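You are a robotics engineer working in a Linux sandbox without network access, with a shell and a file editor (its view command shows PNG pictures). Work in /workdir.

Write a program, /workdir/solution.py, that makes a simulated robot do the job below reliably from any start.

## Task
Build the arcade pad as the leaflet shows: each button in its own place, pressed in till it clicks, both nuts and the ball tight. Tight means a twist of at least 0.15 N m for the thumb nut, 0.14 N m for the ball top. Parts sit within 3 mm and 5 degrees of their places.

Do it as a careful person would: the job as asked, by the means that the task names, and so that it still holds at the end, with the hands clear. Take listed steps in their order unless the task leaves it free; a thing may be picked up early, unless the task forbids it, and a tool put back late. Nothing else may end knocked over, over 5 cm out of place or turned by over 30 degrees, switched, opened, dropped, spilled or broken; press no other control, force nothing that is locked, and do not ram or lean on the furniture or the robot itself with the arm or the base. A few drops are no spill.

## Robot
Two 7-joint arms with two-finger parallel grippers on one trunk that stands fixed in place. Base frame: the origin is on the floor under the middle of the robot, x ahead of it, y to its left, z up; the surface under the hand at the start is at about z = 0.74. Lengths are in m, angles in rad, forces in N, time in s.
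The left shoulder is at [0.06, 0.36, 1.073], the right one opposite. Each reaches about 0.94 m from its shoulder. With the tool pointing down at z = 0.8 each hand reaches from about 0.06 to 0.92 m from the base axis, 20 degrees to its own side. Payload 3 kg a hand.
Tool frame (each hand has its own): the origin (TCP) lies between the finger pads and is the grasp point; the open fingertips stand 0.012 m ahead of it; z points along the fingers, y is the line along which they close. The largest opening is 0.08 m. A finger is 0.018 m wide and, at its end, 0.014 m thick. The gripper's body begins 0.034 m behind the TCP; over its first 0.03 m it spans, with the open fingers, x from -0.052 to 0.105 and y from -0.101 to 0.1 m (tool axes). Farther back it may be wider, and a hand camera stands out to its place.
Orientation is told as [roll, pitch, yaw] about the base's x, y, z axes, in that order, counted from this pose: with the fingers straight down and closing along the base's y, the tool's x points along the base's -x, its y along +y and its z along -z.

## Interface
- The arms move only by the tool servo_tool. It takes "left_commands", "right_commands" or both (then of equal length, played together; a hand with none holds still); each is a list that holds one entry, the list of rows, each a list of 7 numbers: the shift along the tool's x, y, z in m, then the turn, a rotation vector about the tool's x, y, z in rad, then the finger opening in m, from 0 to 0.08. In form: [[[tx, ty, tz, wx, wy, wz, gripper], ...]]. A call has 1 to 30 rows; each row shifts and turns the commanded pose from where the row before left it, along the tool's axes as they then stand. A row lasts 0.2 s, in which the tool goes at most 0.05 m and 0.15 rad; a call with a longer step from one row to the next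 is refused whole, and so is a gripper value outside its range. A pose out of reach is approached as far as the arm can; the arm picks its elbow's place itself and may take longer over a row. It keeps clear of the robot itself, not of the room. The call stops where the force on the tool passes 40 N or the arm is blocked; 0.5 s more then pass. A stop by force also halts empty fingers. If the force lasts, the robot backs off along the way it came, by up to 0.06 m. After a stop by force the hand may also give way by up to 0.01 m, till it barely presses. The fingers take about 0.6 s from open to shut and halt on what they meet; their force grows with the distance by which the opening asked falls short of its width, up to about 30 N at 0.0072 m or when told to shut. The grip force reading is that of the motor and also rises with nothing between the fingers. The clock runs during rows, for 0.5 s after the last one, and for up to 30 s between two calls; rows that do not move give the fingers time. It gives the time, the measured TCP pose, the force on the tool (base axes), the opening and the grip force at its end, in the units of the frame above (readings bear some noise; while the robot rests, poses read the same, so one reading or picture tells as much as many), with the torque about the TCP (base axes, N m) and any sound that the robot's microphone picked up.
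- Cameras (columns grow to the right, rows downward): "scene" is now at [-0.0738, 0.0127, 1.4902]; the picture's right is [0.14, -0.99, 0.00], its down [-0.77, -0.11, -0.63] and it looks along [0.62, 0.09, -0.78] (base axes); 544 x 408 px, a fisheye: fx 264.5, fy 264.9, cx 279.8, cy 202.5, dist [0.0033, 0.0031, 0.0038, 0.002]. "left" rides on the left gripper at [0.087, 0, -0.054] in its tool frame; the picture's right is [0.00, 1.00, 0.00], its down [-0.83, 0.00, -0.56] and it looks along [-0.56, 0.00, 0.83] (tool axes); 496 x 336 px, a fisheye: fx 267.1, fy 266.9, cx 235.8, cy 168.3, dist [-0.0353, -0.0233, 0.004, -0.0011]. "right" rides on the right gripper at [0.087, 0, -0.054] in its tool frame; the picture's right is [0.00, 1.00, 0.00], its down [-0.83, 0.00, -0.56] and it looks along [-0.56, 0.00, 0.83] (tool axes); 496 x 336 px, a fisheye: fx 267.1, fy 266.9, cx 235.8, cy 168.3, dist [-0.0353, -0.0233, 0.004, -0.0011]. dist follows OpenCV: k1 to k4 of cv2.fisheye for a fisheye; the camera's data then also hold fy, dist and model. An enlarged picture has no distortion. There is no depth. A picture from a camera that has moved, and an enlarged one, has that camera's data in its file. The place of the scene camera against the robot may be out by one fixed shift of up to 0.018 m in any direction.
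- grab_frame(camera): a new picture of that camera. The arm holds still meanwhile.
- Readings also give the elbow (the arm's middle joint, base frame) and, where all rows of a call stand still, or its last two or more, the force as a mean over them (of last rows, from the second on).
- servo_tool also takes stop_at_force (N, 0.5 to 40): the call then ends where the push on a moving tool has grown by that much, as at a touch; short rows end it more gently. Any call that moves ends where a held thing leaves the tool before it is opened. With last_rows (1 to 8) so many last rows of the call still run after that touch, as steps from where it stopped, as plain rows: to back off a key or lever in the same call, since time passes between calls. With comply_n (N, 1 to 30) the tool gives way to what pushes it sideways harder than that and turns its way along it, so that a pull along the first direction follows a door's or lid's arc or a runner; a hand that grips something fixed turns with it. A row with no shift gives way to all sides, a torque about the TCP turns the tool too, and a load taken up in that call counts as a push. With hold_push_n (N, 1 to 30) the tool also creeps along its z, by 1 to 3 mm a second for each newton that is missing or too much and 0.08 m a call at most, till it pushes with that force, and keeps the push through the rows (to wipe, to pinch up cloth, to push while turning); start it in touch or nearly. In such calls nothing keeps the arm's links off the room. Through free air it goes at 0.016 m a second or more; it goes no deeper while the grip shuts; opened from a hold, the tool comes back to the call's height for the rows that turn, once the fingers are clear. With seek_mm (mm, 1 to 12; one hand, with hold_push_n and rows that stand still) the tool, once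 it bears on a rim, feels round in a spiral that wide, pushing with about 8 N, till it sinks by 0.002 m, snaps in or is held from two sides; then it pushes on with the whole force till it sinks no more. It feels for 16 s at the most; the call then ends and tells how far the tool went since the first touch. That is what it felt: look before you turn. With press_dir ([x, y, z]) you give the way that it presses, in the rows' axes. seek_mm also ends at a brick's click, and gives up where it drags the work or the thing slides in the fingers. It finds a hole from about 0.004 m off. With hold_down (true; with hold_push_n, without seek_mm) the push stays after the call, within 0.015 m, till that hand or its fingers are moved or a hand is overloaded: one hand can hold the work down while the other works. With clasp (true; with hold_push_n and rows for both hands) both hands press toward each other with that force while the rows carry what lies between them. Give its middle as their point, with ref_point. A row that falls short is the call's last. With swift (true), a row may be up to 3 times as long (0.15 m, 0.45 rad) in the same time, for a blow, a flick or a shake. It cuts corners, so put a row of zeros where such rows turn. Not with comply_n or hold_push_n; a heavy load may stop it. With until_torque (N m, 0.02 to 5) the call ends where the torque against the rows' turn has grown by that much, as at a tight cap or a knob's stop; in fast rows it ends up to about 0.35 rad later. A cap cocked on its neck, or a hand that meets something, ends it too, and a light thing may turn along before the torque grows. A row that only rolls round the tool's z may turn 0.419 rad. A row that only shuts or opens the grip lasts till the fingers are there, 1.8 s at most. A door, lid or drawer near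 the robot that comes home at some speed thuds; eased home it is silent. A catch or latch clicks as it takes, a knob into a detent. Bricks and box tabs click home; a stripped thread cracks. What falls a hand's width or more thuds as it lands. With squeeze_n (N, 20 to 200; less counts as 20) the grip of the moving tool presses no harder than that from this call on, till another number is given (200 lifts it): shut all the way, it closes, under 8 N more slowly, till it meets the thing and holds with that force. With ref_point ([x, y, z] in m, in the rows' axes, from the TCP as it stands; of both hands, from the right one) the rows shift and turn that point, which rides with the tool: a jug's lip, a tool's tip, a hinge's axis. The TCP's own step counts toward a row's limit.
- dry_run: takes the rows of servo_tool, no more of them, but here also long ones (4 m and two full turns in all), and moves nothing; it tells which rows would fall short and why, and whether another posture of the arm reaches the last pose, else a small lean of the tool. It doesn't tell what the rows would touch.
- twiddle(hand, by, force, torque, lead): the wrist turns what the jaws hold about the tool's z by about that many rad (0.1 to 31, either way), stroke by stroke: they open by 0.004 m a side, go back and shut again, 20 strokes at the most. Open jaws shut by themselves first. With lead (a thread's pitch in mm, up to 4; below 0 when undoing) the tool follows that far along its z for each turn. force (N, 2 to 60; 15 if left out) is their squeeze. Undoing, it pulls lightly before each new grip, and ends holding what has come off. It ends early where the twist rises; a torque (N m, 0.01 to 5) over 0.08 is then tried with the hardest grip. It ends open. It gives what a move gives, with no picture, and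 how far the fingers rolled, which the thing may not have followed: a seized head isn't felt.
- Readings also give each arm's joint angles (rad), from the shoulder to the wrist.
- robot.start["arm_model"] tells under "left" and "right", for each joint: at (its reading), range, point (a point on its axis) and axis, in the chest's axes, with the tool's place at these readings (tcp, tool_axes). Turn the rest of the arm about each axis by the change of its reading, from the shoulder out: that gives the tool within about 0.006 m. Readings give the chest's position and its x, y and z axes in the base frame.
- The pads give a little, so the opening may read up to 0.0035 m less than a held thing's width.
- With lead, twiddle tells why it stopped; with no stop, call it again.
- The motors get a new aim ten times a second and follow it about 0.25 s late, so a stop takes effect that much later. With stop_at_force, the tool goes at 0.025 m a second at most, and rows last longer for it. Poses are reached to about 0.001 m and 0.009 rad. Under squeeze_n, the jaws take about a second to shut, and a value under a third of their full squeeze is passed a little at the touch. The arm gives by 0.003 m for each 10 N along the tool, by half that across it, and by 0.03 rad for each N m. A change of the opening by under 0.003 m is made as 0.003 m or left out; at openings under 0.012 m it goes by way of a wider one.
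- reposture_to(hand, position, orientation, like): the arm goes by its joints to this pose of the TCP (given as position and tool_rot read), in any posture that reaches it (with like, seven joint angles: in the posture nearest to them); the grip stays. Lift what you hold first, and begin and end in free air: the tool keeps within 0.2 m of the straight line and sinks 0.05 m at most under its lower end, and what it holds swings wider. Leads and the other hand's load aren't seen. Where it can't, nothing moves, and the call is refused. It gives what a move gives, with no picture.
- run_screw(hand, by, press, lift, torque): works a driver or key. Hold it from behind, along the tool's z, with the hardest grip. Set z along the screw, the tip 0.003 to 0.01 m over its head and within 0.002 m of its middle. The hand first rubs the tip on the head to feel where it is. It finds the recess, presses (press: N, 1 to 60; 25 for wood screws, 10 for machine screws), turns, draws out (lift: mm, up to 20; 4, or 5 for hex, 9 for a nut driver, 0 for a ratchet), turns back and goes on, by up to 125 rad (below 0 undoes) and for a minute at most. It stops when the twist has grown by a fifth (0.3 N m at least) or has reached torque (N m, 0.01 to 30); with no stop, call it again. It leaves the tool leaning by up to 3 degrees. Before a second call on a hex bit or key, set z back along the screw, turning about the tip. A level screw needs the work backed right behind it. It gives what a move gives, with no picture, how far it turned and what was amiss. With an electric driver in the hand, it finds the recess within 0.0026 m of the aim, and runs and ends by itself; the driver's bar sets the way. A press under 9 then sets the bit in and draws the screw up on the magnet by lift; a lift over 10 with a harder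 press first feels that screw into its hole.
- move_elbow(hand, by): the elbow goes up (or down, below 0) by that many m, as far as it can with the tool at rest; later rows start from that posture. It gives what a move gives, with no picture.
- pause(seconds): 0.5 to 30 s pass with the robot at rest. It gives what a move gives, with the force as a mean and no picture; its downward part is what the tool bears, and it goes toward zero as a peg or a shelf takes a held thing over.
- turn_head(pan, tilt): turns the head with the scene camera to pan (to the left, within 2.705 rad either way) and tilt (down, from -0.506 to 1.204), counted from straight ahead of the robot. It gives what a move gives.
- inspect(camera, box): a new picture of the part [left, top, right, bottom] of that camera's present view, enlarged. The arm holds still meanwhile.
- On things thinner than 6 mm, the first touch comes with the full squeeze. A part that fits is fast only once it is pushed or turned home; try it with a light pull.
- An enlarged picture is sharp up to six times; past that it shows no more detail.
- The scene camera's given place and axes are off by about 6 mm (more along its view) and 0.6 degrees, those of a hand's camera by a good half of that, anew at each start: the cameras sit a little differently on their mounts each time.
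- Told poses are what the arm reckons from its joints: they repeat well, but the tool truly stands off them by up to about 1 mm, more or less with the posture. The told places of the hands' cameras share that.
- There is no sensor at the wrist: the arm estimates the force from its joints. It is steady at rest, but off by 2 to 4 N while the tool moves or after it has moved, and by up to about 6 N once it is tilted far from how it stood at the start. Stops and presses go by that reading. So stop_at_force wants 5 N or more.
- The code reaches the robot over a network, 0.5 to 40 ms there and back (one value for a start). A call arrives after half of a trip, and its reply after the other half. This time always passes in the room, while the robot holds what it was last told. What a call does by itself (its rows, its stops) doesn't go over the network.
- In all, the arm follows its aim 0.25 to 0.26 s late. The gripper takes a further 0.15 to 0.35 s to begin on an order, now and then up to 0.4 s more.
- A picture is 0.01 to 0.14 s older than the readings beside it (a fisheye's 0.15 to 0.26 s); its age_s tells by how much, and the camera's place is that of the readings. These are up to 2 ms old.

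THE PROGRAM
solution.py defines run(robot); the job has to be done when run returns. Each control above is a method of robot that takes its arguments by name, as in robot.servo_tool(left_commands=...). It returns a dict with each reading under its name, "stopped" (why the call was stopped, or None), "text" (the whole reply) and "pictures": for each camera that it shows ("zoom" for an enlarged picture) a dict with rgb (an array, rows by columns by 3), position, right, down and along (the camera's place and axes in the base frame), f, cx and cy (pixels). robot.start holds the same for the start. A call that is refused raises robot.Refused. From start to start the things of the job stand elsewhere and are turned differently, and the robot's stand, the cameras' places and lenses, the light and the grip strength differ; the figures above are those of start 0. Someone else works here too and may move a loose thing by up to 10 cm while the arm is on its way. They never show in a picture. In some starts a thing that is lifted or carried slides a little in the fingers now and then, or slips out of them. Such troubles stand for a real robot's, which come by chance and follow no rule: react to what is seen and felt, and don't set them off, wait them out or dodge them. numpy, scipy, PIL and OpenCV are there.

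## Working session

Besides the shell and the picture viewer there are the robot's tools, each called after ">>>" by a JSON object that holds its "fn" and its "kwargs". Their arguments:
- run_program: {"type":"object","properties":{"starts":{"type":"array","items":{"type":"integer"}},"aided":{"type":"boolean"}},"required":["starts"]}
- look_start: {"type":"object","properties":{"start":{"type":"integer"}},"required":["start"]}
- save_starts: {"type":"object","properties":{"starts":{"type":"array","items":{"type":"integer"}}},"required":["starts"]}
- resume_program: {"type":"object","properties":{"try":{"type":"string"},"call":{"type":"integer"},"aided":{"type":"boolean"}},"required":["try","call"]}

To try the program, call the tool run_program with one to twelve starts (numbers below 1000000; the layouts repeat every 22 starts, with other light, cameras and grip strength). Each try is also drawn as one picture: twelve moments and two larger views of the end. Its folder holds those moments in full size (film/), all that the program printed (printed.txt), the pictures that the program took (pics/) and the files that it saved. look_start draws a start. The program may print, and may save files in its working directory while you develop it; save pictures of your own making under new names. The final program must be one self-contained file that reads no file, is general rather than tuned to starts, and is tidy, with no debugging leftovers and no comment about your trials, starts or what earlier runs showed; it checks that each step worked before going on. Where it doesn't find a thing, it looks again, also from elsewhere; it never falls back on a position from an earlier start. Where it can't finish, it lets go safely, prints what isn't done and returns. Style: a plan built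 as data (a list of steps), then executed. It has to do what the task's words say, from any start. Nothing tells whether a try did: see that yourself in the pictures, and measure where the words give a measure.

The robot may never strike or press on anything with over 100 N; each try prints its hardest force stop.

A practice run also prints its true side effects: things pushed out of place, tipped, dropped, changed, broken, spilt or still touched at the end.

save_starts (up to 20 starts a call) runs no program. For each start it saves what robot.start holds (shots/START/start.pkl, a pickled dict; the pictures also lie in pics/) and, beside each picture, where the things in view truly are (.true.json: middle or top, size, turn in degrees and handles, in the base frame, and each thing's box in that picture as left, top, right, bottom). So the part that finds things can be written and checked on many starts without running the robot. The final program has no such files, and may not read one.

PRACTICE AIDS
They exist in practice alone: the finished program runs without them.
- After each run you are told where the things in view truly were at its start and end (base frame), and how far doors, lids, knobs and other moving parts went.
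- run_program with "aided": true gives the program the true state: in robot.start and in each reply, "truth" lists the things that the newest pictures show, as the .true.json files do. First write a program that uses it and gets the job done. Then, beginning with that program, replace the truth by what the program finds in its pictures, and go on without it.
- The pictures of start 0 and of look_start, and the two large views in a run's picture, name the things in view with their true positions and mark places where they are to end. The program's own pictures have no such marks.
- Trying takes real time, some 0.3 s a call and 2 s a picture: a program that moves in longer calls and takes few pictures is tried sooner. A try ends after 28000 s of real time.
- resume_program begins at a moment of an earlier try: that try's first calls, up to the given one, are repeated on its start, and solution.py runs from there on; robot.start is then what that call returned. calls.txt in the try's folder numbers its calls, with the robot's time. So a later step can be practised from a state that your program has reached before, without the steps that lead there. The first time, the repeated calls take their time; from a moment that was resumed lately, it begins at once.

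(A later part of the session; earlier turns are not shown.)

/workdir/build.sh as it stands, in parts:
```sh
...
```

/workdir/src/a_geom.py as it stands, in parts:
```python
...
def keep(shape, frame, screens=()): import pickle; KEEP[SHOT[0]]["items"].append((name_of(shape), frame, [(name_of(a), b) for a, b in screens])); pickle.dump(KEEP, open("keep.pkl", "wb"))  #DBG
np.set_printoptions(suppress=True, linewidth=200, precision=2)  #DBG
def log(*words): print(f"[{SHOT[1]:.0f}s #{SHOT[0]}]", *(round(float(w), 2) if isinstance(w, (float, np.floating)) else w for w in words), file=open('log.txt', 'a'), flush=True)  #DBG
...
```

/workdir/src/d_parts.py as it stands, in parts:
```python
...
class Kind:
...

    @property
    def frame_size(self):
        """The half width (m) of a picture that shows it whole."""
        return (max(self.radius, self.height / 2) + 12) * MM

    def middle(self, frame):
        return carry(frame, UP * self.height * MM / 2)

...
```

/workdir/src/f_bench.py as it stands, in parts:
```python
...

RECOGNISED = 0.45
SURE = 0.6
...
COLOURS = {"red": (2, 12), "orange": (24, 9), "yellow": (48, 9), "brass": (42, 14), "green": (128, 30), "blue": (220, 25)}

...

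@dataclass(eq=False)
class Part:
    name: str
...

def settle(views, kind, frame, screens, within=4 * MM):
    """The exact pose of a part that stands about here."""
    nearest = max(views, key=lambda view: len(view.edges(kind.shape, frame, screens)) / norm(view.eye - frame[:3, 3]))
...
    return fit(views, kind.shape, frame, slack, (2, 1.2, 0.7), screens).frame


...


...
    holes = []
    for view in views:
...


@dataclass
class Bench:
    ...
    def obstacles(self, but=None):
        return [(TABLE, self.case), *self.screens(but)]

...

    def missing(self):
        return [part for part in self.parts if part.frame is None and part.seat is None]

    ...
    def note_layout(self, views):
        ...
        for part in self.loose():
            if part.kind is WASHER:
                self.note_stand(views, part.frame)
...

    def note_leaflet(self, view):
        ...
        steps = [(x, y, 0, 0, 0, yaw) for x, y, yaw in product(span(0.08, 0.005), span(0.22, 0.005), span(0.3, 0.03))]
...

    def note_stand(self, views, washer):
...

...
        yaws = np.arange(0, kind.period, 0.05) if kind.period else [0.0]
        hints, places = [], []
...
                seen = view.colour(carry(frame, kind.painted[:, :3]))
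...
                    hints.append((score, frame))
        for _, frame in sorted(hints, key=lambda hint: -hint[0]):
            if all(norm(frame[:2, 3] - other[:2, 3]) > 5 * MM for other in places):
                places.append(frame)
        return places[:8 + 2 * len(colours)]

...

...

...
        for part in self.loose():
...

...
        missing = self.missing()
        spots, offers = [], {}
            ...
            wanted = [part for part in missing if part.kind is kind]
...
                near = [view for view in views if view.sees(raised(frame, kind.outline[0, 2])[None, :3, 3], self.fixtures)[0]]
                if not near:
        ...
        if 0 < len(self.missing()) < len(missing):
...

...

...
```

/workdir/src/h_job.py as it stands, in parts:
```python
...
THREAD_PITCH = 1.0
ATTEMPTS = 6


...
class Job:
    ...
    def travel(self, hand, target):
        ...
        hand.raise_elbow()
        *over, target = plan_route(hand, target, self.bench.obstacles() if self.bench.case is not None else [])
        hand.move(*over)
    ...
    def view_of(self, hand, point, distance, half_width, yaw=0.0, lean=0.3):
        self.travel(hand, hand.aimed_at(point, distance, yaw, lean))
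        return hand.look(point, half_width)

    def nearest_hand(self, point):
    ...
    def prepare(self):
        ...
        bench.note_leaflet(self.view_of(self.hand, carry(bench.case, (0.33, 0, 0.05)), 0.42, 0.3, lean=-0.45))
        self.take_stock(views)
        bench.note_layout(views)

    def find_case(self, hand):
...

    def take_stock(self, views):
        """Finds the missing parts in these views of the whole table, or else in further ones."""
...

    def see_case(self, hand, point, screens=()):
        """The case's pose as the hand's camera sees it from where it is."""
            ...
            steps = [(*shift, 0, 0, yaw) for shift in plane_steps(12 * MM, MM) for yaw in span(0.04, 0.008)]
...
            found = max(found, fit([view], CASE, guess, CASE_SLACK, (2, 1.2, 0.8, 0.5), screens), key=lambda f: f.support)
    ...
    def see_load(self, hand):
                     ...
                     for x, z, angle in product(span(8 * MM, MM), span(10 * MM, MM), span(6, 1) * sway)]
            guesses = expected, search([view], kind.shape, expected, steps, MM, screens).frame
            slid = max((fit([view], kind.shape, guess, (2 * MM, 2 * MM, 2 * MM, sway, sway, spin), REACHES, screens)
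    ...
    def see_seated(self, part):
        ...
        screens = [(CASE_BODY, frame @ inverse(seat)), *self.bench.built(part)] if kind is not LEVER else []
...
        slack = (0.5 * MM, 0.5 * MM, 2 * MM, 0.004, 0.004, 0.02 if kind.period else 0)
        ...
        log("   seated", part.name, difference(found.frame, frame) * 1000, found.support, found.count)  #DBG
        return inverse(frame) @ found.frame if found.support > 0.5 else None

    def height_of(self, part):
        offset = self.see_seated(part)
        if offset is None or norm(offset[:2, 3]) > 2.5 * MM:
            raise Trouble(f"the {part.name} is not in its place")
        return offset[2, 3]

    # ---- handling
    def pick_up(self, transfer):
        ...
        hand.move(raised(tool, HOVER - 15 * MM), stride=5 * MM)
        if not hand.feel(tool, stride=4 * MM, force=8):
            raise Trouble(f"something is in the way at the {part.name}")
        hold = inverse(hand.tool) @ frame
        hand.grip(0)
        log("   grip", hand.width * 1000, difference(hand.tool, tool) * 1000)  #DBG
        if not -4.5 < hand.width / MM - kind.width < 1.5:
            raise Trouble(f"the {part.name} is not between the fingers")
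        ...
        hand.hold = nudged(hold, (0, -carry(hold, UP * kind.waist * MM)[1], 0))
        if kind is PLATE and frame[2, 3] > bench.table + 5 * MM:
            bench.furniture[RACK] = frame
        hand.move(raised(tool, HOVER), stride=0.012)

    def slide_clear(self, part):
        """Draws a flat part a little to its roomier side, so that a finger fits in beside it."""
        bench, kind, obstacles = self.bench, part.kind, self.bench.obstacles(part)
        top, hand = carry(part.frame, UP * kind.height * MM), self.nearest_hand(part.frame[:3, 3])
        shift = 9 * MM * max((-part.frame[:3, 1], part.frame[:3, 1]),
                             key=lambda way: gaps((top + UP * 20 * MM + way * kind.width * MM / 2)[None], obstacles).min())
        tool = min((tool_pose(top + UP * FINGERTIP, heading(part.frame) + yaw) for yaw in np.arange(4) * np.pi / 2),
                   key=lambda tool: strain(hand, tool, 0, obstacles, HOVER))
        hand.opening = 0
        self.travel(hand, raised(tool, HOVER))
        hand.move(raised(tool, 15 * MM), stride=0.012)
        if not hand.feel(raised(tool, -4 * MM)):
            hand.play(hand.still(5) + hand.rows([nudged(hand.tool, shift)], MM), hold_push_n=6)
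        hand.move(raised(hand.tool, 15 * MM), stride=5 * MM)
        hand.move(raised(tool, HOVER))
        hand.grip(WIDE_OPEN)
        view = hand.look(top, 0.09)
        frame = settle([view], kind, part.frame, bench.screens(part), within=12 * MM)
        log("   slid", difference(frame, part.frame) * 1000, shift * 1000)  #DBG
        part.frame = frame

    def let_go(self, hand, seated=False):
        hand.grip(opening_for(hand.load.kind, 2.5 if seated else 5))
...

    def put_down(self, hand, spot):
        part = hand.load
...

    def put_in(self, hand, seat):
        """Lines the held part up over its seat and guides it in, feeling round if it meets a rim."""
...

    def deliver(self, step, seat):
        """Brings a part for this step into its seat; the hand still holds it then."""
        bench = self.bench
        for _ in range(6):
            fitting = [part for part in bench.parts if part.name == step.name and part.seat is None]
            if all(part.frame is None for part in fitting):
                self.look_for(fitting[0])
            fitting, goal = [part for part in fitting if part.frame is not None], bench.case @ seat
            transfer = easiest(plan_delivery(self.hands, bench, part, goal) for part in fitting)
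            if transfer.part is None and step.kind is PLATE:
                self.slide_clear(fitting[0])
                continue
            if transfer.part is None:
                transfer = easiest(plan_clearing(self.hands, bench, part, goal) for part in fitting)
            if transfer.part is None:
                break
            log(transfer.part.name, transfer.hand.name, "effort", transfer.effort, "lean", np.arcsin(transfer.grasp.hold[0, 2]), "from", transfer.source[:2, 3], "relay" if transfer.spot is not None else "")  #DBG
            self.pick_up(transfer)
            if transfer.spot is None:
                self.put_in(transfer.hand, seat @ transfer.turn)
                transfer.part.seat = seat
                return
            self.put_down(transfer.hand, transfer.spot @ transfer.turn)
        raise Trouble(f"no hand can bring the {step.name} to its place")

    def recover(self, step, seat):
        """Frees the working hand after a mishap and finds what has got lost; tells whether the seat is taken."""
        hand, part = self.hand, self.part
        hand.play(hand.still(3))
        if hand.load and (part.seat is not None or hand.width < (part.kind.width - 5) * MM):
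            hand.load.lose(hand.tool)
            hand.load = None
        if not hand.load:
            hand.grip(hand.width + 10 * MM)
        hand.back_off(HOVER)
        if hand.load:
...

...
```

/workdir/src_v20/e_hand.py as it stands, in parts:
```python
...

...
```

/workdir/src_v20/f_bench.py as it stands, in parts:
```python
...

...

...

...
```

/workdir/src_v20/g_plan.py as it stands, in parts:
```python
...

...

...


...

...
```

```bash
cd /workdir && cat > ed.py <<'EOF'
def edit(p,*pairs):
    s=open('/workdir/'+p).read()
    for a,b in pairs:
        assert s.count(a)==1,(p,a,s.count(a))
        s=s.replace(a,b)
    open('/workdir/'+p,'w').write(s)
def between(p,a,b,new):
    s=open('/workdir/'+p).read(); i=s.index(a); j=s.index(b,i) if b else len(s)
    open('/workdir/'+p,'w').write(s[:i]+new+s[j:])
EOF
python3 - <<'EOF'
from ed import *
edit('src/h_job.py',
('guess = search(view, CASE, bench.case, steps, MM, screens)','guess = search([view], CASE, bench.case, steps, MM, screens).frame'),
('search(view, kind.shape, expected, steps, MM, screens)','search([view], kind.shape, expected, steps, MM, screens).frame'),
('guess = search(view, kind.shape, frame, [UP * z * MM for z in np.arange(-1, kind.entered + 1, 0.5)], MM, screens)',
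 'guess = search([view], kind.shape, frame, np.outer(np.arange(-1, kind.entered + 1, 0.5), UP * MM), MM, screens).frame'))
edit('src/f_bench.py',
('''        found = fit([view], LEAFLET, search(view, LEAFLET, guess, steps, 0.005), (0.01, 0.01, MM, 0, 0, 0.05), (6, 4, 2))
        self.furniture[LEAFLET] = found.frame
''','''        guess = search([view], LEAFLET, guess, steps, 0.005).frame
        self.furniture[LEAFLET] = fit([view], LEAFLET, guess, (0.01, 0.01, MM, 0, 0, 0.05), (6, 4, 2)).frame
'''),
('''RECOGNISED = 0.45
''','''RECOGNISED = 0.45
SURE = 0.6
'''),
('''            if part.kind is WASHER:
                self.note_stand(views, part.frame)
''','''            if part.kind is WASHER:
                self.note_stand(views, part.frame)
            if part.kind is PLATE:
                self.furniture[RACK] = raised(part.frame, -PLATE.rest * MM)
'''),
('''    def missing(self):
''','''    def surface(self, point):
        """The height of the case's top, if the point is over that, or else the table's."""
        over_case = CASE_BODY.distance(carry(inverse(self.case), point) * (1, 1, 0)) < MM
        return self.case[2, 3] if over_case else self.table

    def missing(self):
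'''),
('''            for frame in self.hints(views, kind, [part.colour for part in wanted], middle, radius):
''','''            for frame in self.hints(views, kind, [part.colour for part in wanted], [self.table + kind.rest * MM]):
'''),
('''    def identify(self, views, middle, radius):
        """Gives a place to each missing part that the views show."""
''','''    def identify(self, views):
        """Gives a place to each missing part that the views show as it is laid out."""
'''),
('''            self.identify(views, middle, radius)
''','''            self.identify(views)
'''))
between('src/f_bench.py','def settle(','@dataclass\nclass Bench','''def settle(views, kind, frame, screens, within=4 * MM):
    """The exact pose of a part that stands about here."""
    nearest = max(views, key=lambda view: len(view.edges(kind.shape, frame, screens)) / norm(view.eye - frame[:3, 3]))
    frame = search([nearest], kind.shape, frame, plane_steps(within, MM), MM, screens).frame
    slack = (3 * MM, 3 * MM, 0.3 * MM, 0, 0, 0.1 if kind.period or (tilt(frame) > LEVEL and kind is not BALL) else 0)
    return fit(views, kind.shape, frame, slack, (2, 1.2, 0.7), screens).frame


def any_pose(views, kind, frame, steps, screens):
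    """The pose of a part that lies, turned in any way, at one of these steps from this pose."""
    rotations = [Rotation.align_vectors([axis], [UP])[0].as_matrix() @ frame[:3, :3]
                 for axis in directions(0.12 if kind.period else 0.27) if axis[2] >= np.cos(kind.most_tilt)]
    guesses = sorted((search(views, kind.shape, kind.turned(frame, rotation), steps, 3 * MM, detail=50) for rotation in rotations),
                     key=lambda guess: -guess.support)
    slack = (4 * MM,) * 3 + (0.2 if kind.most_tilt else 0,) * 3
    frames = [fit(views, kind.shape, guess.frame, slack, (3, 2, 2, 1.2, 0.7), screens).frame for guess in guesses[:12]]
    frame = max(frames, key=lambda frame: likeness(views, kind, None, frame, screens))
    if kind is BALL:
        return ball_by_hole(views, carry(frame, UP * BALL.waist * MM), screens)
    return frame if kind.period else pose(frame[:3, 3], axis_turn(frame[:3, 2]))


def ball_by_hole(views, centre, screens):
    """The ball's pose with its hole at the dark spot that the views show; upright if they show none."""
    holes = []
    for view in views:
        ways = directions(0.06)
        ways = ways[(ways @ unit(view.eye - centre) > 0.35) & view.sees(centre + ways * BALL.radius * MM, screens)]
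        red = sample(view.image, view.project(centre + ways * BALL.waist * MM))[:, 0] if len(ways) else np.zeros(0)
        around = ways @ ways.T > np.cos(0.45)
        holes.extend(ways[red < 0.7 * (around @ red) / around.sum(1)])
    log("   hole", len(holes), np.median(holes, axis=0) if holes else None, np.std(holes, axis=0) if holes else None)  #DBG
    axis = -unit(np.median(holes, axis=0)) if len(holes) > 5 else UP
    return pose(centre - axis * BALL.waist * MM, axis_turn(axis))


''')
between('src/f_bench.py','    def hints(','    def identify(','''    def hints(self, views, kind, colours, levels):
        """The likeliest vacant places for upright parts of this kind with their feet at these heights."""
        yaws = np.arange(0, kind.period, 0.05) if kind.period else [0.0]
        hints, places = [], []
        for view, level in product(views, levels):
            plan = Plan(view, (*self.case[:2, 3], level + kind.outline[0, 2]), 0.72, 1.5 * MM, self.fixtures)
            for score, frame in plan.scan(kind.outline, yaws, 30):
                seen = view.colour(carry(frame, kind.painted[:, :3]))
                if (score > 0.25 and any(has_colour(colour, *seen) for colour in colours) and self.is_vacant(kind, frame)
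                        and level < self.surface(frame[:3, 3]) + 25 * MM):
                    hints.append((score, frame))
        for _, frame in sorted(hints, key=lambda hint: -hint[0]):
            if all(norm(frame[:2, 3] - other[:2, 3]) > 5 * MM for other in places):
                places.append(frame)
        return places[:8 + 2 * len(colours)]

    def traces(self, views, part):
        """Poses near which the views show something like this part, upright or not."""
        kind, traces = part.kind, []
        other_level = kind.radius * MM - kind.outline[0, 2] if kind.lying else kind.rest * MM
        for frame in self.hints(views, kind, [part.colour], [self.table, self.table + other_level, self.case[2, 3]]):
            if all(norm(frame[:2, 3] - trace[:2, 3]) > 18 * MM for trace in traces):
                traces.append(upright(*frame[:2, 3], self.surface(frame[:3, 3]), heading(frame)))
        return traces

    def place_near(self, views, part, trace):
        """Gives the part its pose if these close views show it near the trace."""
        kind, screens = part.kind, self.screens(part)
        heights = np.arange(-min(kind.height / 2, 18), kind.rest + 7, 3) * MM
        steps = np.array(list(product(span(27 * MM, 3 * MM), span(27 * MM, 3 * MM), heights)))
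        frame = any_pose(views, kind, trace, steps[self.room_at(kind.middle(trace) + steps) > 3 * MM], screens)
        rating = likeness(views, kind, part.colour, frame, screens)
        keep(kind.shape, frame, screens)  #DBG
        log("   examined", part.name, trace[:3, 3] * 1000, frame[:3, 3] * 1000, np.degrees(tilt(frame)), np.degrees(heading(frame)), rating)  #DBG
        if rating > SURE:
            part.frame = upright(*frame[:3, 3], heading(frame)) if tilt(frame) < LEVEL else frame

    def confirm(self, views):
        """Takes those parts for lost that are not where these views should show them."""
        for part in self.loose():
            kind, screens = part.kind, self.screens(part)
            showing = [view for view in views if norm(view.eye - part.frame[:3, 3]) < 0.4
                       and view.sees(carry(part.frame, kind.outline[:, :3]), screens).all()]
            if showing and likeness(showing, kind, None, settle(showing, kind, part.frame, screens), screens) < RECOGNISED:
                log("   gone", part.name, part.frame[:3, 3] * 1000)  #DBG
                part.lose(part.frame)

''')
between('src/f_bench.py','    def is_vacant(',None,'''    def room_at(self, points):
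        """The distance of each point from the nearest part."""
        placed = self.built() + [(part.kind.shape, part.frame) for part in self.loose()]
        return np.min([np.ones(len(points)), *(shape.distance(carry(inverse(frame), points)) for shape, frame in placed)], axis=0)

    def is_vacant(self, kind, frame):
        return self.room_at(carry(frame, np.outer(np.linspace(-10, kind.height + 10, 6), UP * MM))).min() > 5 * MM


''')
edit('src/f_bench.py',('self.is_vacant(kind, frame)\n','self.is_vacant(kind, frame)\n'),('SURE = 0.6\n','SURE = 0.6\nLEVEL = 0.08    # the tilt under which a part counts as upright\n'))
EOF
cat t9.py
```

```text
from util import *
import time,sys
def kit():
    return [Part('lever unit',LEVER,'grey'),Part('lever plate',PLATE,'grey'),Part('thumb nut',NUT,'brass'),Part('thumb nut',NUT,'brass'),
     *[Part(f'small {c} pushbutton',SMALL_BUTTON,c) for c in ('white','white','orange')],*[Part(f'large {c} pushbutton',LARGE_BUTTON,c) for c in ('red','yellow','green','blue') for _ in (0,1)],
     Part('shaft sleeve',SLEEVE,'red'),Part('dust washer',WASHER,'black'),Part('ball top',BALL,'red')]
if __name__=='__main__':
  W={}
  for i in range(11):
    V,c=survey(i); t=time.time(); B=Bench(c,kit()); B.note_leaflet(V[8]); B.identify(V[:8],c[:3,3],.62)
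    w=[p for p in B.parts if p.kind is WASHER][0]; B.note_stand(V[:8],w.frame)
    err=[min(norm(p.frame[:2,3]-t['centre'][:2])*1000 if p.frame is not None else 999 for p in B.parts if p.name==t['name']) for t in T[i]]
    S=B.scores; r,cc=linear_sum_assignment(S,maximize=True); 
    print(i,round(time.time()-t),'missing',[p.name for p in B.parts if p.frame is None],'err',np.max(err).round(1),'low',[(B.parts[a].name[:11],float(round(S[a,b],2))) for a,b in zip(r,cc) if S[a,b]<.62])
    W[i]=dict(case=c,leaflet=B.furniture[LEAFLET],stand=B.furniture[STAND],frames=[p.frame for p in B.parts])
  pickle.dump(W,open('worlds.pkl','wb'))
```

```bash
cd /workdir && python3 - <<'EOF'
from ed import *
edit('src/g_plan.py',
('''RELAY_EFFORT = 1.0
''','''ALL_LEANS = span(np.pi, 0.1)
RELAY_EFFORT = 1.0
LYING_EFFORT = 8.0
'''),
('''    spare = min(hand.spare_reach(tool), hand.spare_reach(raised(tool, rise)))
''','''    inward = tool[:3, 2] @ unit((hand.shoulder - tool[:3, 3]) * (1, 1, 0))
    if abs(tool[2, 1]) > 0.1 or tool[2, 2] > -np.cos(1.12) or inward > 0.58:
        return np.inf
    spare = min(hand.spare_reach(tool), hand.spare_reach(raised(tool, rise)))
'''),
('''    first = 0 if kind.period else hand.bearing''','''    first = 0 if kind.period or tilt(frame) > LEVEL else hand.bearing'''),
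('''def grasps(kind, seated, cramped):
    """The ways to hold a part; cramped ones open less wide, grip nearer the tips and lean more."""
    leans = [lean for lean in (FINE_LEANS if cramped else LEANS) if not seated or -0.25 < lean < 0.35]
    styles = ((kind.bite, 3.5, 0.5), (3, 3.5, 1.5)) if cramped else ((kind.bite, 7, 0),)
    yaws = np.arange(6) * np.pi / 12 if kind is LEVER else [0.0]
    for (bite, play, effort), lean, yaw in product(styles, [0] if seated and kind.threaded else leans, yaws):
        tool = tool_pose(UP * kind.waist * MM, yaw, lean) @ pose((0, 0, bite * MM - FINGERTIP))
        yield Grasp(inverse(tool), opening_for(kind, play), effort + (4 if seated else 2) * abs(lean))
''','''def grasp_of(kind, bite, play, effort, lean=0.0, yaw=0.0):
    tool = tool_pose(UP * kind.waist * MM, yaw, lean) @ pose((0, 0, bite * MM - FINGERTIP))
    return Grasp(inverse(tool), opening_for(kind, play), effort)


def grasps(kind, seated, cramped):
    """The ways to hold a part; cramped ones open less wide, grip nearer the tips and lean more."""
    leans = [lean for lean in (FINE_LEANS if cramped else LEANS) if not seated or -0.25 < lean < 0.35]
    styles = ((kind.bite, 3.5, 0.5), (3, 3.5, 1.5), (kind.least_bite, 3.5, 3)) if cramped else ((kind.bite, 7, 0),)
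    yaws = np.arange(6) * np.pi / 12 if kind is LEVER else [0.0]
    for (bite, play, effort), lean, yaw in product(styles, [0] if seated and kind.threaded else leans, yaws):
        yield grasp_of(kind, bite, play, effort + (4 if seated else 2) * abs(lean), lean, yaw)
'''),
('''    low, high = bench.area
    points''','''    low, high = bench.area + np.outer((1, -1), (1, 1)) * max(0, part.kind.radius - 17) * MM
    points'''),
('''def plan_clearing(''','''def best_rest(hand, kind, grasp, spots, obstacles):
    """The effort and the pose with which a held part is best set down: upright, or else on its side."""
    slants = [(0.2, 1.5)] + [(kind.lying + more, LYING_EFFORT + 5 * more) for more in (0, 0.15, 0.3) if kind.lying]
    options = [(np.inf, None)]
    for spot in spots:
        spot = raised(upright(*spot[:3, 3], hand.bearing(spot[:3, 3])), max(0, kind.bite + 1 - kind.waist) * MM)
        for (slant, extra), way in product([(0, 0), *slants], (-1, 1)):
            frame = kind.tipped(spot, slant * way)
            effort, spin = best_turn(hand, kind, grasp, frame, obstacles)
            options.append((effort + extra + 0.2 * way, frame @ spin))
    return min(options, key=lambda option: option[0])


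def plan_righting(hands, bench, part):
    """A transfer that stands a toppled part up, or lays it so that the next one can."""
    kind, obstacles, best = part.kind, bench.obstacles(part), Transfer(np.inf)
    for hand in hands:
        spots = free_spots(bench, part, lambda point: -abs(norm(point - hand.shoulder) - 0.68) + min(0.05, bench.inset(point)), 2)
        for (bite, play, effort), lean in product(((6, 6, 0), (3.5, 4, 1)), ALL_LEANS):
            grasp = grasp_of(kind, bite, play, effort, lean)
            taking, spin = best_turn(hand, kind, grasp, part.frame, obstacles)
            if effort + taking < best.effort:
                putting, goal = best_rest(hand, kind, grasp, spots, obstacles)
                best = easiest([best, Transfer(effort + taking + putting, hand, part, grasp, part.frame @ spin, np.eye(4), goal)])
    return best


def plan_slide(hands, bench, part):
    """The shift after which a flat part is best taken, with nothing in its way; None if there is none."""
    kind, obstacles, place = part.kind, bench.obstacles(part), part.frame[:3, 3]
    surface, rack = bench.surface(place), bench.furniture.get(RACK, np.eye(4))
    on_rack = tilt(part.frame) < LEVEL and norm(place - rack[:3, 3] - UP * kind.rest * MM) < 20 * MM and place[2] > surface + 10 * MM
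    start = part.frame if on_rack else upright(*place[:2], surface, heading(part.frame))
    grasp = grasp_of(kind, kind.bite if on_rack else kind.least_bite, 3.5, 0)
    rim = carry(start, kind.outline[:, :3])
    tightest = min(gaps(rim, obstacles).min(), MM) - MM
    options = [(np.inf, None)]
    for angle in heading(start) + np.arange(8) * np.pi / 4:
        for distance in np.cumsum(np.linspace(3, 14, 16)) * MM:
            shift = turn(z=angle)[:, 0] * distance
            end = nudged(start, shift)
            if (gaps(rim + shift, obstacles).min() < tightest or bench.surface(end[:3, 3]) != surface
                    or (on_rack and norm((end - rack)[:2, 3]) > 16 * MM)):
                break
            effort = min(best_turn(hand, kind, grasp, end, obstacles)[0] for hand in hands)
            options.append((effort + 30 * distance + 60 * max(0, kind.radius * MM - bench.inset(end[:3, 3])), shift))
    return min(options, key=lambda option: option[0])[1]


def plan_clearing('''),
('''        radius = hand.load.kind.radius
        load = carry(hand.hold, Block((-radius, -radius, 0), (radius, radius, 0)).skin(10 * MM))
''','''        radius, height = hand.load.kind.radius, hand.load.kind.height
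        load = carry(hand.hold, Block((-radius, -radius, 0), (radius, radius, height)).skin(12 * MM))
'''))
edit('src/d_parts.py',
('''    @property
    def frame_size(self):''','''    @property
    def least_bite(self):
        """A bite with which it can still be taken off a flat surface, or out of a hole."""
        return min(1.8, self.waist - 0.7)

    @property
    def frame_size(self):'''))
edit('src/f_bench.py',
('''    def missing(self):
''','''    def inset(self, point):
        """How far the point is inside the area on which the kit was laid out."""
        return min(*(point[:2] - self.area[0]), *(self.area[1] - point[:2]))

    def missing(self):
'''))

edit('src/h_job.py',
('''        self.travel(hand, hand.aimed_at(point, distance, yaw, lean))
        return hand.look(point, half_width)
''','''        for farther in np.arange(6) * 0.03:
            tool = hand.aimed_at(point, distance + farther, yaw, lean)
            if gaps(hand.skin(tool, WIDE_OPEN), self.bench.obstacles()).min() > 20 * MM:
                break
        self.travel(hand, tool)
        return hand.look(point, half_width)
'''),
('plan_route(hand, target, self.bench.obstacles() if self.bench.case is not None else [])','plan_route(hand, target, self.bench.obstacles())'),
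('''        self.take_stock(views)
        bench.note_layout(views)
''','''        bench.identify(views)
        if bench.missing():
            log("missing", [part.name for part in self.bench.missing()])  #DBG
            views += [view for hand in self.hands for view in self.survey(hand, SECOND_SURVEY)]
            bench.identify(views)
        bench.note_layout(views)
'''),
('''        if not hand.feel(tool, stride=4 * MM, force=8):
            raise Trouble(f"something is in the way at the {part.name}")
''','''        on_surface = carry(tool, UP * FINGERTIP)[2] < bench.surface(frame[:3, 3]) + 1.5 * MM
        hand.feel(raised(tool, 8 * MM), stride=4 * MM, force=8)
        if not hand.stopped:
            hand.feel(raised(tool, -4 * MM * on_surface), stride=(1 if on_surface else 4) * MM, force=5 if on_surface else 8)
        if hand.tool[2, 3] > tool[2, 3] + 2 * MM:
            raise Trouble(f"something is in the way at the {part.name}")
'''),
('if not -4.5 < hand.width','if not -7 < hand.width'),
('''        if kind is PLATE and frame[2, 3] > bench.table + 5 * MM:
            bench.furniture[RACK] = frame
''',''),
)
edit('src/f_bench.py',('        return [(TABLE, self.case), *self.screens(but)]','        return [] if self.case is None else [(TABLE, self.case), *self.screens(but)]'))
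between('src/h_job.py','    def take_stock(','    def see_case(','''    def examine(self, part, trace):
        """Looks closely from three sides for a part that may lie near this pose, turned in any way."""
        middle = trace[:3, 3] + UP * 10 * MM
        hand = self.nearest_hand(middle)
        views = [self.view_of(hand, middle, 0.22, part.kind.frame_size + 30 * MM, hand.bearing(middle) + hand.handed * swing, lean)
                 for swing, lean in ((0.6, 0.1), (-0.9, 0.45), (-2.3, 0))]
        self.bench.place_near(views, part, trace)

    def sweeps(self, part):
        """Sets of views in which to seek a part: round the place where it was last seen, then all over."""
        if part.last_seen is not None:
            near = np.r_[part.last_seen[:2], self.bench.table]
            hand = self.nearest_hand(near)
            yield [self.view_of(hand, near, 0.3, 0.25, hand.bearing(near) + hand.handed * swing, 0.3) for swing in (0.4, -1.9)]
        for stations, hand in product((SURVEY, SECOND_SURVEY), sorted(self.hands, key=lambda hand: hand is not self.hand)):
            yield self.survey(hand, stations)

    def look_for(self, part):
        for views in self.sweeps(part):
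            self.bench.confirm(views)
            traces = [trace for trace in self.bench.traces(views, part) if self.nearest_hand(trace[:3, 3]).may_reach(trace[:3, 3])]
            log("   traces", part.name, [np.round(trace[:3, 3] * 1000).tolist() for trace in traces], part.last_seen)  #DBG
            for trace in traces[:3]:
                self.examine(part, trace)
                if part.frame is not None:
                    return
        raise Trouble(f"the {part.name} is not to be seen")

    def find_again(self, part, frame):
        """Finds a part that has just been left about here."""
        part.lose(frame)
        middle = part.kind.middle(frame)
        self.examine(part, upright(*middle[:2], self.bench.surface(middle), heading(frame)))
        if part.frame is None:
            self.look_for(part)

''')
between('src/h_job.py','    def slide_clear(','    def let_go(','''    def slide_clear(self, part):
        """Draws a flat part along under the fingertips, to where the fingers fit in beside it."""
        kind, obstacles, shift = part.kind, self.bench.obstacles(part), plan_slide(self.hands, self.bench, part)
        if shift is None:
            raise Trouble(f"there is no room to take the {part.name}")
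        top = carry(part.frame, UP * kind.height * MM)
        options = [(hand, tool_pose(top + UP * FINGERTIP, heading(part.frame) + yaw, lean))
                   for hand, yaw, lean in product(self.hands, np.arange(4) * np.pi / 2, (0, -0.3, 0.3))]
        hand, tool = min(options, key=lambda option: -10 * option[1][2, 2] * -1 + sum(
            strain(option[0], nudged(option[1], step + UP * 3 * MM), 0, obstacles, HOVER) for step in (0 * shift, shift)))
        hand.opening = 0
        self.travel(hand, raised(tool, HOVER))
        hand.move(raised(tool, 15 * MM), stride=0.012)
        if not hand.feel(raised(tool, -10 * MM)):
            hand.play(hand.still(5) + hand.rows([nudged(hand.tool, shift)], max(MM, norm(shift) / 22)), hold_push_n=6)
        hand.move(raised(hand.tool, 15 * MM), stride=5 * MM)
        hand.back_off(HOVER - 15 * MM)
        hand.grip(WIDE_OPEN)
        log("   slid", part.frame[:3, 3] * 1000, shift * 1000)  #DBG
        self.find_again(part, nudged(part.frame, shift))

''')
between('src/h_job.py','    def put_down(','    def put_in(','''    def put_down(self, hand, goal):
        part = hand.load
        self.travel(hand, raised(goal @ inverse(hand.hold), 30 * MM))
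        self.see_load(hand)
        hand.feel(raised(goal @ inverse(hand.hold), -4 * MM), stride=2 * MM, force=6)
        frame = hand.tool @ hand.hold
        log("   down", difference(frame, goal) * 1000, np.degrees(tilt(goal)))  #DBG
        self.let_go(hand)
        part.frame = upright(*frame[:2, 3], self.bench.table, heading(frame)) if tilt(frame) < LEVEL else frame

    def put_aside(self, hand):
        """Sets the held part down on the table, as near by as there is room."""
        bench, part = self.bench, hand.load
        spots = free_spots(bench, part, lambda point: -0.2 * norm(point - hand.tool[:3, 3]), 6)
        _, goal = best_rest(hand, part.kind, Grasp(hand.hold, opening_for(part.kind, 5), 0), spots, bench.obstacles())
        if goal is None:
            raise Trouble(f"there is no room to put the {part.name} down")
        self.put_down(hand, goal)

''')
between('src/h_job.py','    def deliver(','    def carry_out(','''    def deliver(self, step, seat):
        """Brings a part for this step into its seat; the hand still holds it then."""
        bench, hands = self.bench, self.hands
        for _ in range(7):
            fitting = [part for part in bench.parts if part.name == step.name and part.seat is None]
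            if all(part.frame is None for part in fitting):
                self.look_for(fitting[0])
            fitting, goal = [part for part in fitting if part.frame is not None], bench.case @ seat
            transfer = easiest(plan_delivery(hands, bench, part, goal) for part in fitting)
            if transfer.part is None and step.kind.rest:
                self.slide_clear(fitting[0])
                continue
            if transfer.part is None:
                transfer = easiest(plan_righting(hands, bench, part) for part in fitting if tilt(part.frame) > LEVEL)
            if transfer.part is None:
                transfer = easiest(plan_clearing(hands, bench, part, goal) for part in fitting)
            if transfer.part is None:
                break
            log(transfer.part.name, transfer.hand.name, "effort", transfer.effort, "lean", np.arctan2(transfer.grasp.hold[0, 2], -transfer.grasp.hold[2, 2]), "from", transfer.source[:2, 3], "relay" if transfer.spot is not None else "")  #DBG
            self.pick_up(transfer)
            if transfer.spot is None:
                self.put_in(transfer.hand, seat @ transfer.turn)
                transfer.part.seat = seat
                return
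            self.put_down(transfer.hand, transfer.spot @ transfer.turn)
            if tilt(transfer.source) > LEVEL:
                self.find_again(transfer.part, transfer.part.frame)
        raise Trouble(f"no hand can bring the {step.name} to its place")

    def recover(self, step, seat):
        """Frees the working hand after a mishap and finds what has got lost; tells whether the seat is taken."""
        hand, part = self.hand, self.part
        hand.play(hand.still(3))
        if hand.load and (part.seat is not None or hand.width < (part.kind.width - 7) * MM):
            hand.load.lose(hand.tool)
            hand.load = None
        if not hand.load:
            hand.grip(hand.width + 10 * MM)
        hand.back_off(HOVER)
        if hand.load:
            self.put_aside(hand)
            self.find_again(part, part.frame)
        if part and part.frame is None and part.name == step.name:
            if part.seat is not None or norm((part.last_seen - carry(self.bench.case, seat[:3, 3]))[:2]) < 30 * MM:
                part.seat = seat
                self.attend(part)
                offset = self.see_seated(part)
                if offset is not None and offset[2, 3] < (PROUD if step.fasten is Job.leave else part.kind.entered * MM):
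                    return True
                part.seat = None
                part.lose(self.hand.tool)
        for lost in self.bench.missing():
            if lost.last_seen is not None:
                self.look_for(lost)
        return False

''')
edit('src/h_job.py',('self.height_of(self.part) > 1.8 * MM','self.height_of(self.part) > PROUD'),('ATTEMPTS = 6\n','PROUD = 1.8 * MM\nATTEMPTS = 6\n'),
('-10 * option[1][2, 2] * -1 + sum(','30 * option[1][2, 2] + sum('),
('''        return inverse(frame) @ found.frame if found.support > 0.5 else None

    def height_of(self, part):
        offset = self.see_seated(part)
        if offset is None or norm(offset[:2, 3]) > 2.5 * MM:
            raise Trouble(f"the {part.name} is not in its place")
        return offset[2, 3]
''','''        offset = inverse(frame) @ found.frame
        return offset if found.support > 0.5 and norm(offset[:2, 3]) < 2.5 * MM else None

    def height_of(self, part):
        offset = self.see_seated(part)
        if offset is None:
            raise Trouble(f"the {part.name} is not in its place")
        return offset[2, 3]
'''),
('''        for attempt in range(ATTEMPTS):
            try:
''','''        for attempt in range(ATTEMPTS):
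            dump(self)  #DBG
            try:
'''))
edit('src/e_hand.py',('''    def drawn_in(''','''    def may_reach(self, point):
        return norm(point - self.shoulder) < self.arm_length + self.wrist_back + 0.05

    def drawn_in('''))
edit('src/a_geom.py',('np.set_printoptions(','''def dump(job): import pickle; b = job.bench; pickle.dump(dict(parts=[(p.frame, p.seat, p.last_seen) for p in b.parts], case=b.case, area=b.area, furniture={name_of(k): v for k, v in b.furniture.items()}, hands=[(h.mount, h.camera_error) for h in job.hands], hand=job.hand.name), open(f"state_{int(SHOT[1]):05d}.pkl", "wb"))  #DBG
np.set_printoptions('''))
EOF
sh build.sh; python3 -c "
import pickle
from lib import *
class R0: start=pickle.load(open('/workdir/shots/0/start.pkl','rb'))
h=Hand(R0,'left'); print(h.arm_length,h.wrist_back,h.wrist_aside)
print(LARGE_BUTTON.tipped(np.eye(4),LARGE_BUTTON.lying), np.degrees(LARGE_BUTTON.lying), BALL.tipped(np.eye(4),1.57), SLEEVE.tipped(np.eye(4),-1.57))
"
```

```text
0.719393415492199 0.2070398 0.08797202697628147
[[ 0.11  0.    0.99 -0.02]
 [ 0.    1.    0.    0.  ]
 [-0.99  0.    0.11  0.01]
 [ 0.    0.    0.    1.  ]] 83.8642666598132 [[ 0.    0.    1.   -0.02]
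 [ 0.    1.    0.    0.  ]
 [-1.    0.    0.    0.02]
 [ 0.    0.    0.    1.  ]] [[ 0.    0.   -1.    0.02]
 [ 0.    1.    0.    0.  ]
 [ 1.    0.    0.    0.01]
 [ 0.    0.    0.    1.  ]]
```

```bash
cd /workdir && cat > dev.py <<'EOF'

import pickle, glob, json, time
def base_job(robot,i):
    class R0: start=pickle.load(open(f'/workdir/shots/{i}/start.pkl','rb'))
    job=Job(R0,PLAN)
    for h in job.hands: h.robot=robot; h.note(robot.start); h.opening=min(.08,h.width)
    return job
def restored(robot,i,f):
    job=base_job(robot,i); S=pickle.load(open(f,'rb')); b=job.bench
    for p,(a,c,d) in zip(b.parts,S['parts']): p.frame,p.seat,p.last_seen=a,c,d
    b.case,b.area=S['case'],S['area']; b.furniture={globals()[k]:v for k,v in S['furniture'].items()}
    for h,(m,e) in zip(job.hands,S['hands']):
        h.mount,h.camera_error=m,e
        if h.name==S['hand']: job.hand=h
    return job
def from_keep(robot,i,run):
    job=base_job(robot,i); b=job.bench; w=pickle.load(open('/workdir/worlds.pkl','rb'))[i]
    K=pickle.load(open(f'/workdir/runs/{run}/keep.pkl','rb'))
    F=sorted(glob.glob(f'/workdir/runs/{run}/pics/*zoom.json'),key=lambda f:int(f.split('/')[-1].split('_')[0]))
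    for h in job.hands:
        n=max(k for k in K if K[k]['hand']==h.name); told=told_frame(json.load(open(F[n-1])))
        h.camera_error=inverse(told)@K[n]['frame']; h.mount=inverse(K[n]['tool'])@told
    b.case=upright(*w['case'][:3,3],heading(w['case'])); b.furniture={LEAFLET:w['leaflet'],STAND:w['stand'],RACK:upright(*w['frames'][1][:2,3],b.table,heading(w['frames'][1]))}
    P=[f[:2,3] for f in w['frames']]; b.area=np.min(P,0),np.max(P,0)
    for p,f in zip(b.parts,w['frames']): p.frame=f
    return job
EOF
cat > e9.py <<'EOF'
import re
def run(robot):
    i=0 if robot.start['clock']>720 else 6
    job=from_keep(robot,i,f'021_start{i}'); B=job.bench
    spots={}
    for l in open(f'/workdir/runs/021_start{i}/log.txt'):
        m=re.search(r'DROP ([a-z ]+) [\d.]+ [\d.]+ \[(.*?)\]',l)
        if m: spots.setdefault(m[1],[]).append([float(x)/1000 for x in m[2].split()])
    for p in B.parts[1:]:
        p.lose(upright(*spots[p.name].pop(0),.8) if spots.get(p.name) else p.frame)
    job.sweeps=lambda part,f=job.sweeps: (v for v,_ in zip(f(part),range(2)))
    for p in B.parts[1:]:
        t=time.process_time()
        try: job.look_for(p)
        except Trouble as e: log('TROUBLE',e)
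        log('cpu',time.process_time()-t)
    job.withdraw(); dump(job)
EOF
sh mk.sh e9.py; sed -i 's/B=Bench(c,kit())/B=Bench(kit(),c)/; s/B.identify(V\[:8\],c\[:3,3\],.62)/B.identify(V[:8])/; s/^  pickle.dump(W.*//' t9.py; (timeout 560 python3 t9.py)
```

```text
0 28 missing [] err 1.7 low []
1 28 missing [] err 1.5 low []
2 25 missing [] err 1.3 low [('small white', 0.59)]
3 22 missing [] err 1.6 low []
4 24 missing [] err 2.2 low []
5 24 missing [] err 3.0 low [('shaft sleev', 0.62)]
6 24 missing [] err 1.7 low []
7 25 missing [] err 1.9 low []
8 26 missing [] err 2.5 low []
9 26 missing [] err 1.8 low []
10 27 missing [] err 2.0 low []
```

>>> {"fn": "resume_program", "kwargs": {"try": "021_start6", "call": 352}}

```text
start 6: the program ran to its end; ended at 1969 s after 442 calls; force stops 1, the hardest at 40 N; side effects: none; picture: runs/022_start6/film.png
truly, at the start (base frame, m): lever unit middle [0.804, 0.248, 0.774], turned 123.0 degrees; lever plate middle [0.682, 0.252, 0.756], turned -70.0 degrees; shaft sleeve middle [0.547, 0.31, 0.759], turned 87.0 degrees; dust washer middle [0.655, 0.382, 0.761], turned -93.0 degrees; thumb nut middle [0.544, 0.254, 0.748], turned 32.0 degrees; thumb nut middle [0.479, 0.321, 0.748], turned -177.0 degrees; ball top middle [0.828, 0.345, 0.756], turned 40.0 degrees; large red pushbutton middle [0.513, -0.119, 0.755], turned -13.0 degrees; large red pushbutton middle [0.534, -0.175, 0.755], turned -175.0 degrees; large yellow pushbutton middle [0.527, -0.011, 0.755], turned 56.0 degrees; large yellow pushbutton middle [0.511, -0.33, 0.755], turned -78.0 degrees; large green pushbutton middle [0.624, -0.277, 0.755], turned 154.0 degrees; large green pushbutton middle [0.679, -0.2, 0.755],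 turned 146.0 degrees; large blue pushbutton middle [0.874, -0.346, 0.755], turned 157.0 degrees; large blue pushbutton middle [0.78, -0.337, 0.755], turned 104.0 degrees; small white pushbutton middle [0.541, -0.449, 0.755], turned 136.0 degrees
truly, at the end (base frame, m):
```

```bash
cd /workdir; sh show.sh 022_start6 . 175 | sed 's/   */ /g'; ls runs/022_start6
```

```text
[704s #2] traces lever plate [[435.0, 167.0, 740.0], [396.0, 170.0, 740.0], [477.0, 167.0, 740.0], [399.0, 202.0, 740.0], [385.0, -101.0, 740.0], [367.0, 77.0, 740.0]] [0.4
[729s #5] examined lever plate [434.81 167.46 739.84] [434.43 167.52 739.36] 0.2 0.54 0.94
[729s #5] cpu 10.79
[747s #7] traces thumb nut [[486.0, 283.0, 740.0], [519.0, 260.0, 740.0], [655.0, 385.0, 740.0], [519.0, 23.0, 740.0], [513.0, 43.0, 740.0], [652.0, 355.0, 740.0]] [0.54 0.
[766s #10] examined thumb nut [485.81 282.96 739.84] [486.52 283.31 735.47] 0.56 89.45 0.78
[766s #10] cpu 11.13
[790s #12] traces thumb nut [[519.0, 260.0, 740.0], [655.0, 385.0, 740.0], [520.0, 22.0, 740.0], [513.0, 43.0, 740.0], [652.0, 355.0, 740.0], [604.0, 365.0, 740.0]] [0.54 0
[809s #15] examined thumb nut [518.81 260.46 739.84] [510.83 253.04 744.2 ] 48.77 40.14 0.87
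[809s #15] cpu 10.78
[836s #17] traces small white button [[648.0, -500.0, 740.0], [466.0, -269.0, 740.0], [417.0, -524.0, 740.0], [484.0, -260.0, 740.0]] [ 0.52 -0.45 0.8 ]
[854s #20] examined small white button [ 647.81 -500.04 739.84] [ 667.88 -508.58 750.85] 82.71 157.44 0.84
[854s #20] cpu 16.52
[882s #22] traces small white button [[459.0, -271.0, 740.0], [421.0, -517.0, 740.0], [321.0, -259.0, 740.0], [267.0, -130.0, 740.0], [345.0, -440.0, 740.0]] [ 0.45 -0.26 
[901s #25] examined small white button [ 458.81 -270.54 739.84] [ 471.12 -267.02 750.96] 82.59 -167.83 0.81
[901s #25] cpu 16.57
[930s #27] traces small orange button [[595.0, -410.0, 740.0]] [ 0.59 -0.41 0.8 ]
[949s #30] examined small orange button [ 595.31 -410.04 739.84] [ 592.08 -408.24 739.57] 0.31 -52.96 0.97
[949s #30] cpu 17.07
[978s #32] traces large red button [[601.0, -175.0, 740.0], [502.0, -152.0, 740.0], [645.0, -5.0, 791.0], [640.0, -80.0, 791.0], [712.0, -116.0, 791.0], [634.0, -119.0, 791
[997s #35] examined large red button [ 601.31 -174.54 739.84] [ 594.59 -175.32 769.57] 178.62 -155.14 0.75
[997s #35] cpu 15.81
[1024s #37] traces large red button [[504.0, -152.0, 740.0], [643.0, 1.0, 791.0], [634.0, -34.0, 791.0], [639.0, -71.0, 791.0], [615.0, -103.0, 791.0], [664.0, -44.0, 791.0
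[1043s #40] examined large red button [ 503.81 -152.04 739.84] [ 502.58 -141.33 759.59] 134.95 96.19 0.5
[1075s #40] elbow [0.3 0.3 1.29] [0.26 0.25 1.3 ] 0.01
[1088s #42] elbow [0.32 0.3 1.26] [0.31 0.29 1.27] 0.06
[1089s #43] examined large red button [643.31 0.96 791.34] [642.55 -20.59 808.09] 167.84 110.19 0.0
[1120s #43] elbow [ 0.3 -0.33 1.3 ] [ 0.28 -0.3 1.31] -0.05
[1132s #45] elbow [ 0.32 -0.35 1.27] [ 0.29 -0.29 1.29] -0.05
[1134s #46] examined large red button [634.31 -33.54 791.34] [649.26 -27.25 805.74] 159.68 -33.42 0.0
[1170s #50] traces large red button [[505.0, -166.0, 740.0], [669.0, 92.0, 791.0], [630.0, -20.0, 791.0], [733.0, -128.0, 791.0], [654.0, 11.0, 791.0], [501.0, -145.0, 740.
[1188s #53] examined large red button [ 505.31 -165.54 739.84] [ 502.14 -137.96 753.62] 83.53 -83.96 0.79
[1188s #53] cpu 76.57
[1219s #55] traces large yellow button [[516.0, -262.0, 740.0], [519.0, 44.0, 740.0], [525.0, 235.0, 740.0], [483.0, 268.0, 740.0]] [ 0.5 -0.01 0.8 ]
[1239s #58] examined large yellow button [ 515.81 -261.54 739.84] [ 517.31 -258.52 739.46] 0.38 -51.78 0.95
[1239s #58] cpu 18.94
[1269s #60] traces large yellow button [[517.0, 44.0, 740.0]] [ 0.53 -0.01 0.74]
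[1289s #61] elbow [0.28 0.28 1.3 ] [0.23 0.23 1.31] 0.02
[1296s #63] examined large yellow button [517.31 44.46 739.84] [521.46 38.36 769.11] 176.12 172.5 0.83
[1296s #63] cpu 19.39
[1332s #65] traces large green button [[616.0, -202.0, 740.0], [664.0, -158.0, 740.0]] [ 0.66 -0.21 0.8 ]
[1351s #67] elbow [ 0.28 -0.39 1.32] [ 0.27 -0.37 1.32] -0.05
[1352s #68] examined large green button [ 616.31 -201.54 739.84] [ 641.76 -220.75 739.75] 0.43 -4.7 0.0
[1387s #71] examined large green button [ 664.31 -158.04 739.84] [ 659.81 -150.22 767.3 ] 132.3 124.05 0.68
[1387s #71] cpu 36.55
[1419s #73] traces large green button [[616.0, -200.0, 740.0]] [ 0.62 -0.28 0.8 ]
[1439s #76] examined large green button [ 616.31 -200.04 739.84] [ 641.91 -221.21 739.63] 0.54 73.92 0.0
[1474s #80] traces large green button [[618.0, -196.0, 740.0]] [ 0.62 -0.28 0.8 ]
[1492s #83] examined large green button [ 617.81 -195.54 739.84] [ 641.69 -220.83 739.54] 0.53 -59.72 0.0
[1533s #87] TROUBLE the large green button is not to be seen
[1533s #87] cpu 36.91
[1549s #89] traces large blue button [[642.0, -224.0, 740.0], [825.0, -454.0, 740.0], [735.0, -101.0, 791.0], [685.0, -95.0, 791.0]] [ 0.67 -0.34 0.8 ]
[1562s #90] elbow [ 0.32 -0.34 1.27] [ 0.31 -0.33 1.28] -0.06
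[1569s #91] elbow [ 0.29 -0.42 1.29] [ 0.28 -0.39 1.31] -0.07
[1570s #92] examined large blue button [ 641.81 -224.04 739.84] [ 641.67 -220.85 739.64] 0.31 12.82 0.89
[1570s #92] cpu 19.09
[1601s #94] traces large blue button [[825.0, -452.0, 740.0], [843.0, -460.0, 740.0], [721.0, -95.0, 791.0]] [ 0.67 -0.35 0.8 ]
[1619s #97] examined large blue button [ 824.81 -452.04 739.84] [ 846.89 -460.04 754.08] 83.15 160.61 0.86
[1619s #97] cpu 19.4
[1652s #99] traces shaft sleeve [[580.0, 343.0, 740.0], [567.0, 331.0, 740.0], [624.0, 77.0, 791.0], [633.0, 43.0, 791.0], [571.0, 283.0, 740.0], [633.0, 139.0, 791.0]] [0.
[1671s #101] elbow [0.23 0.44 1.34] [0.23 0.42 1.35] 0.06
[1673s #102] examined shaft sleeve [580.31 342.96 739.84] [576.15 335.74 735.32] 6.97 127.99 0.37
[1704s #105] examined shaft sleeve [566.81 330.96 739.84] [564.83 294. 726.28] 30.57 70.3 0.0
[1735s #107] elbow [0.3 0.37 1.29] [0.27 0.29 1.31] 0.02
[1736s #108] examined shaft sleeve [623.81 77.46 791.34] [650.2 86. 814.37] 79.76 98.2 0.43
[1769s #112] traces shaft sleeve [[651.0, -5.0, 791.0], [684.0, -5.0, 791.0], [721.0, -41.0, 791.0], [684.0, -38.0, 791.0], [642.0, 26.0, 791.0], [651.0, -38.0, 791.0], [67
[1775s #112] elbow [0. 0.42 1.39] [0.01 0.4 1.39] 0.05
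[1795s #114] elbow [ 0.35 -0.34 1.23] [ 0.29 -0.25 1.27] -0.01
[1796s #115] examined shaft sleeve [650.81 -5.04 791.34] [675.24 -11.53 789.52] 83.21 150.6 0.0
[1828s #118] examined shaft sleeve [683.81 -5.04 791.34] [675.15 -12.38 787.9 ] 74.34 147.79 0.46
[1858s #121] examined shaft sleeve [721.31 -41.04 791.34] [749.51 -19.44 786.53] 81.02 -93.23 0.0
[1891s #125] TROUBLE the shaft sleeve is not to be seen
[1891s #125] cpu 82.09
[1895s #125] short right [-0.8 2.3 1.9 -9.01 1.96 -9.01] [0.283, -0.431, -0.663, 2.477, -0.293, 1.035, -0.19] []
[1896s #125] elbow [ 0. -0.43 1.39] [ 0.01 -0.41 1.39] -0.06
[1908s #127] traces dust washer [[588.0, 284.0, 740.0], [406.0, 218.0, 740.0], [487.0, 161.0, 740.0], [486.0, 188.0, 740.0], [595.0, 131.0, 791.0], [594.0, 161.0, 791.0]] [
[1927s #130] examined dust washer [587.81 284.46 739.84] [587.68 284.81 739.41] 0.19 106.52 0.91
[1927s #130] cpu 3.63
[1943s #132] traces ball top [[577.0, 338.0, 740.0], [655.0, 134.0, 791.0], [562.0, 272.0, 740.0], [688.0, 143.0, 791.0], [583.0, 170.0, 791.0], [658.0, 116.0, 791.0]] [0.6
[1962s #135] hole 72 [-0.45 -0.09 0.89] [0.08 0.08 0.04]
[1962s #135] examined ball top [577.31 338.46 739.84] [570.56 337.6 770.75] 152.7 -168.74 0.93
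[1962s #135] cpu 1.84
calls.txt
film
film.png
keep.pkl
log.txt
pics
printed.txt
solution.py
state_01969.pkl
```

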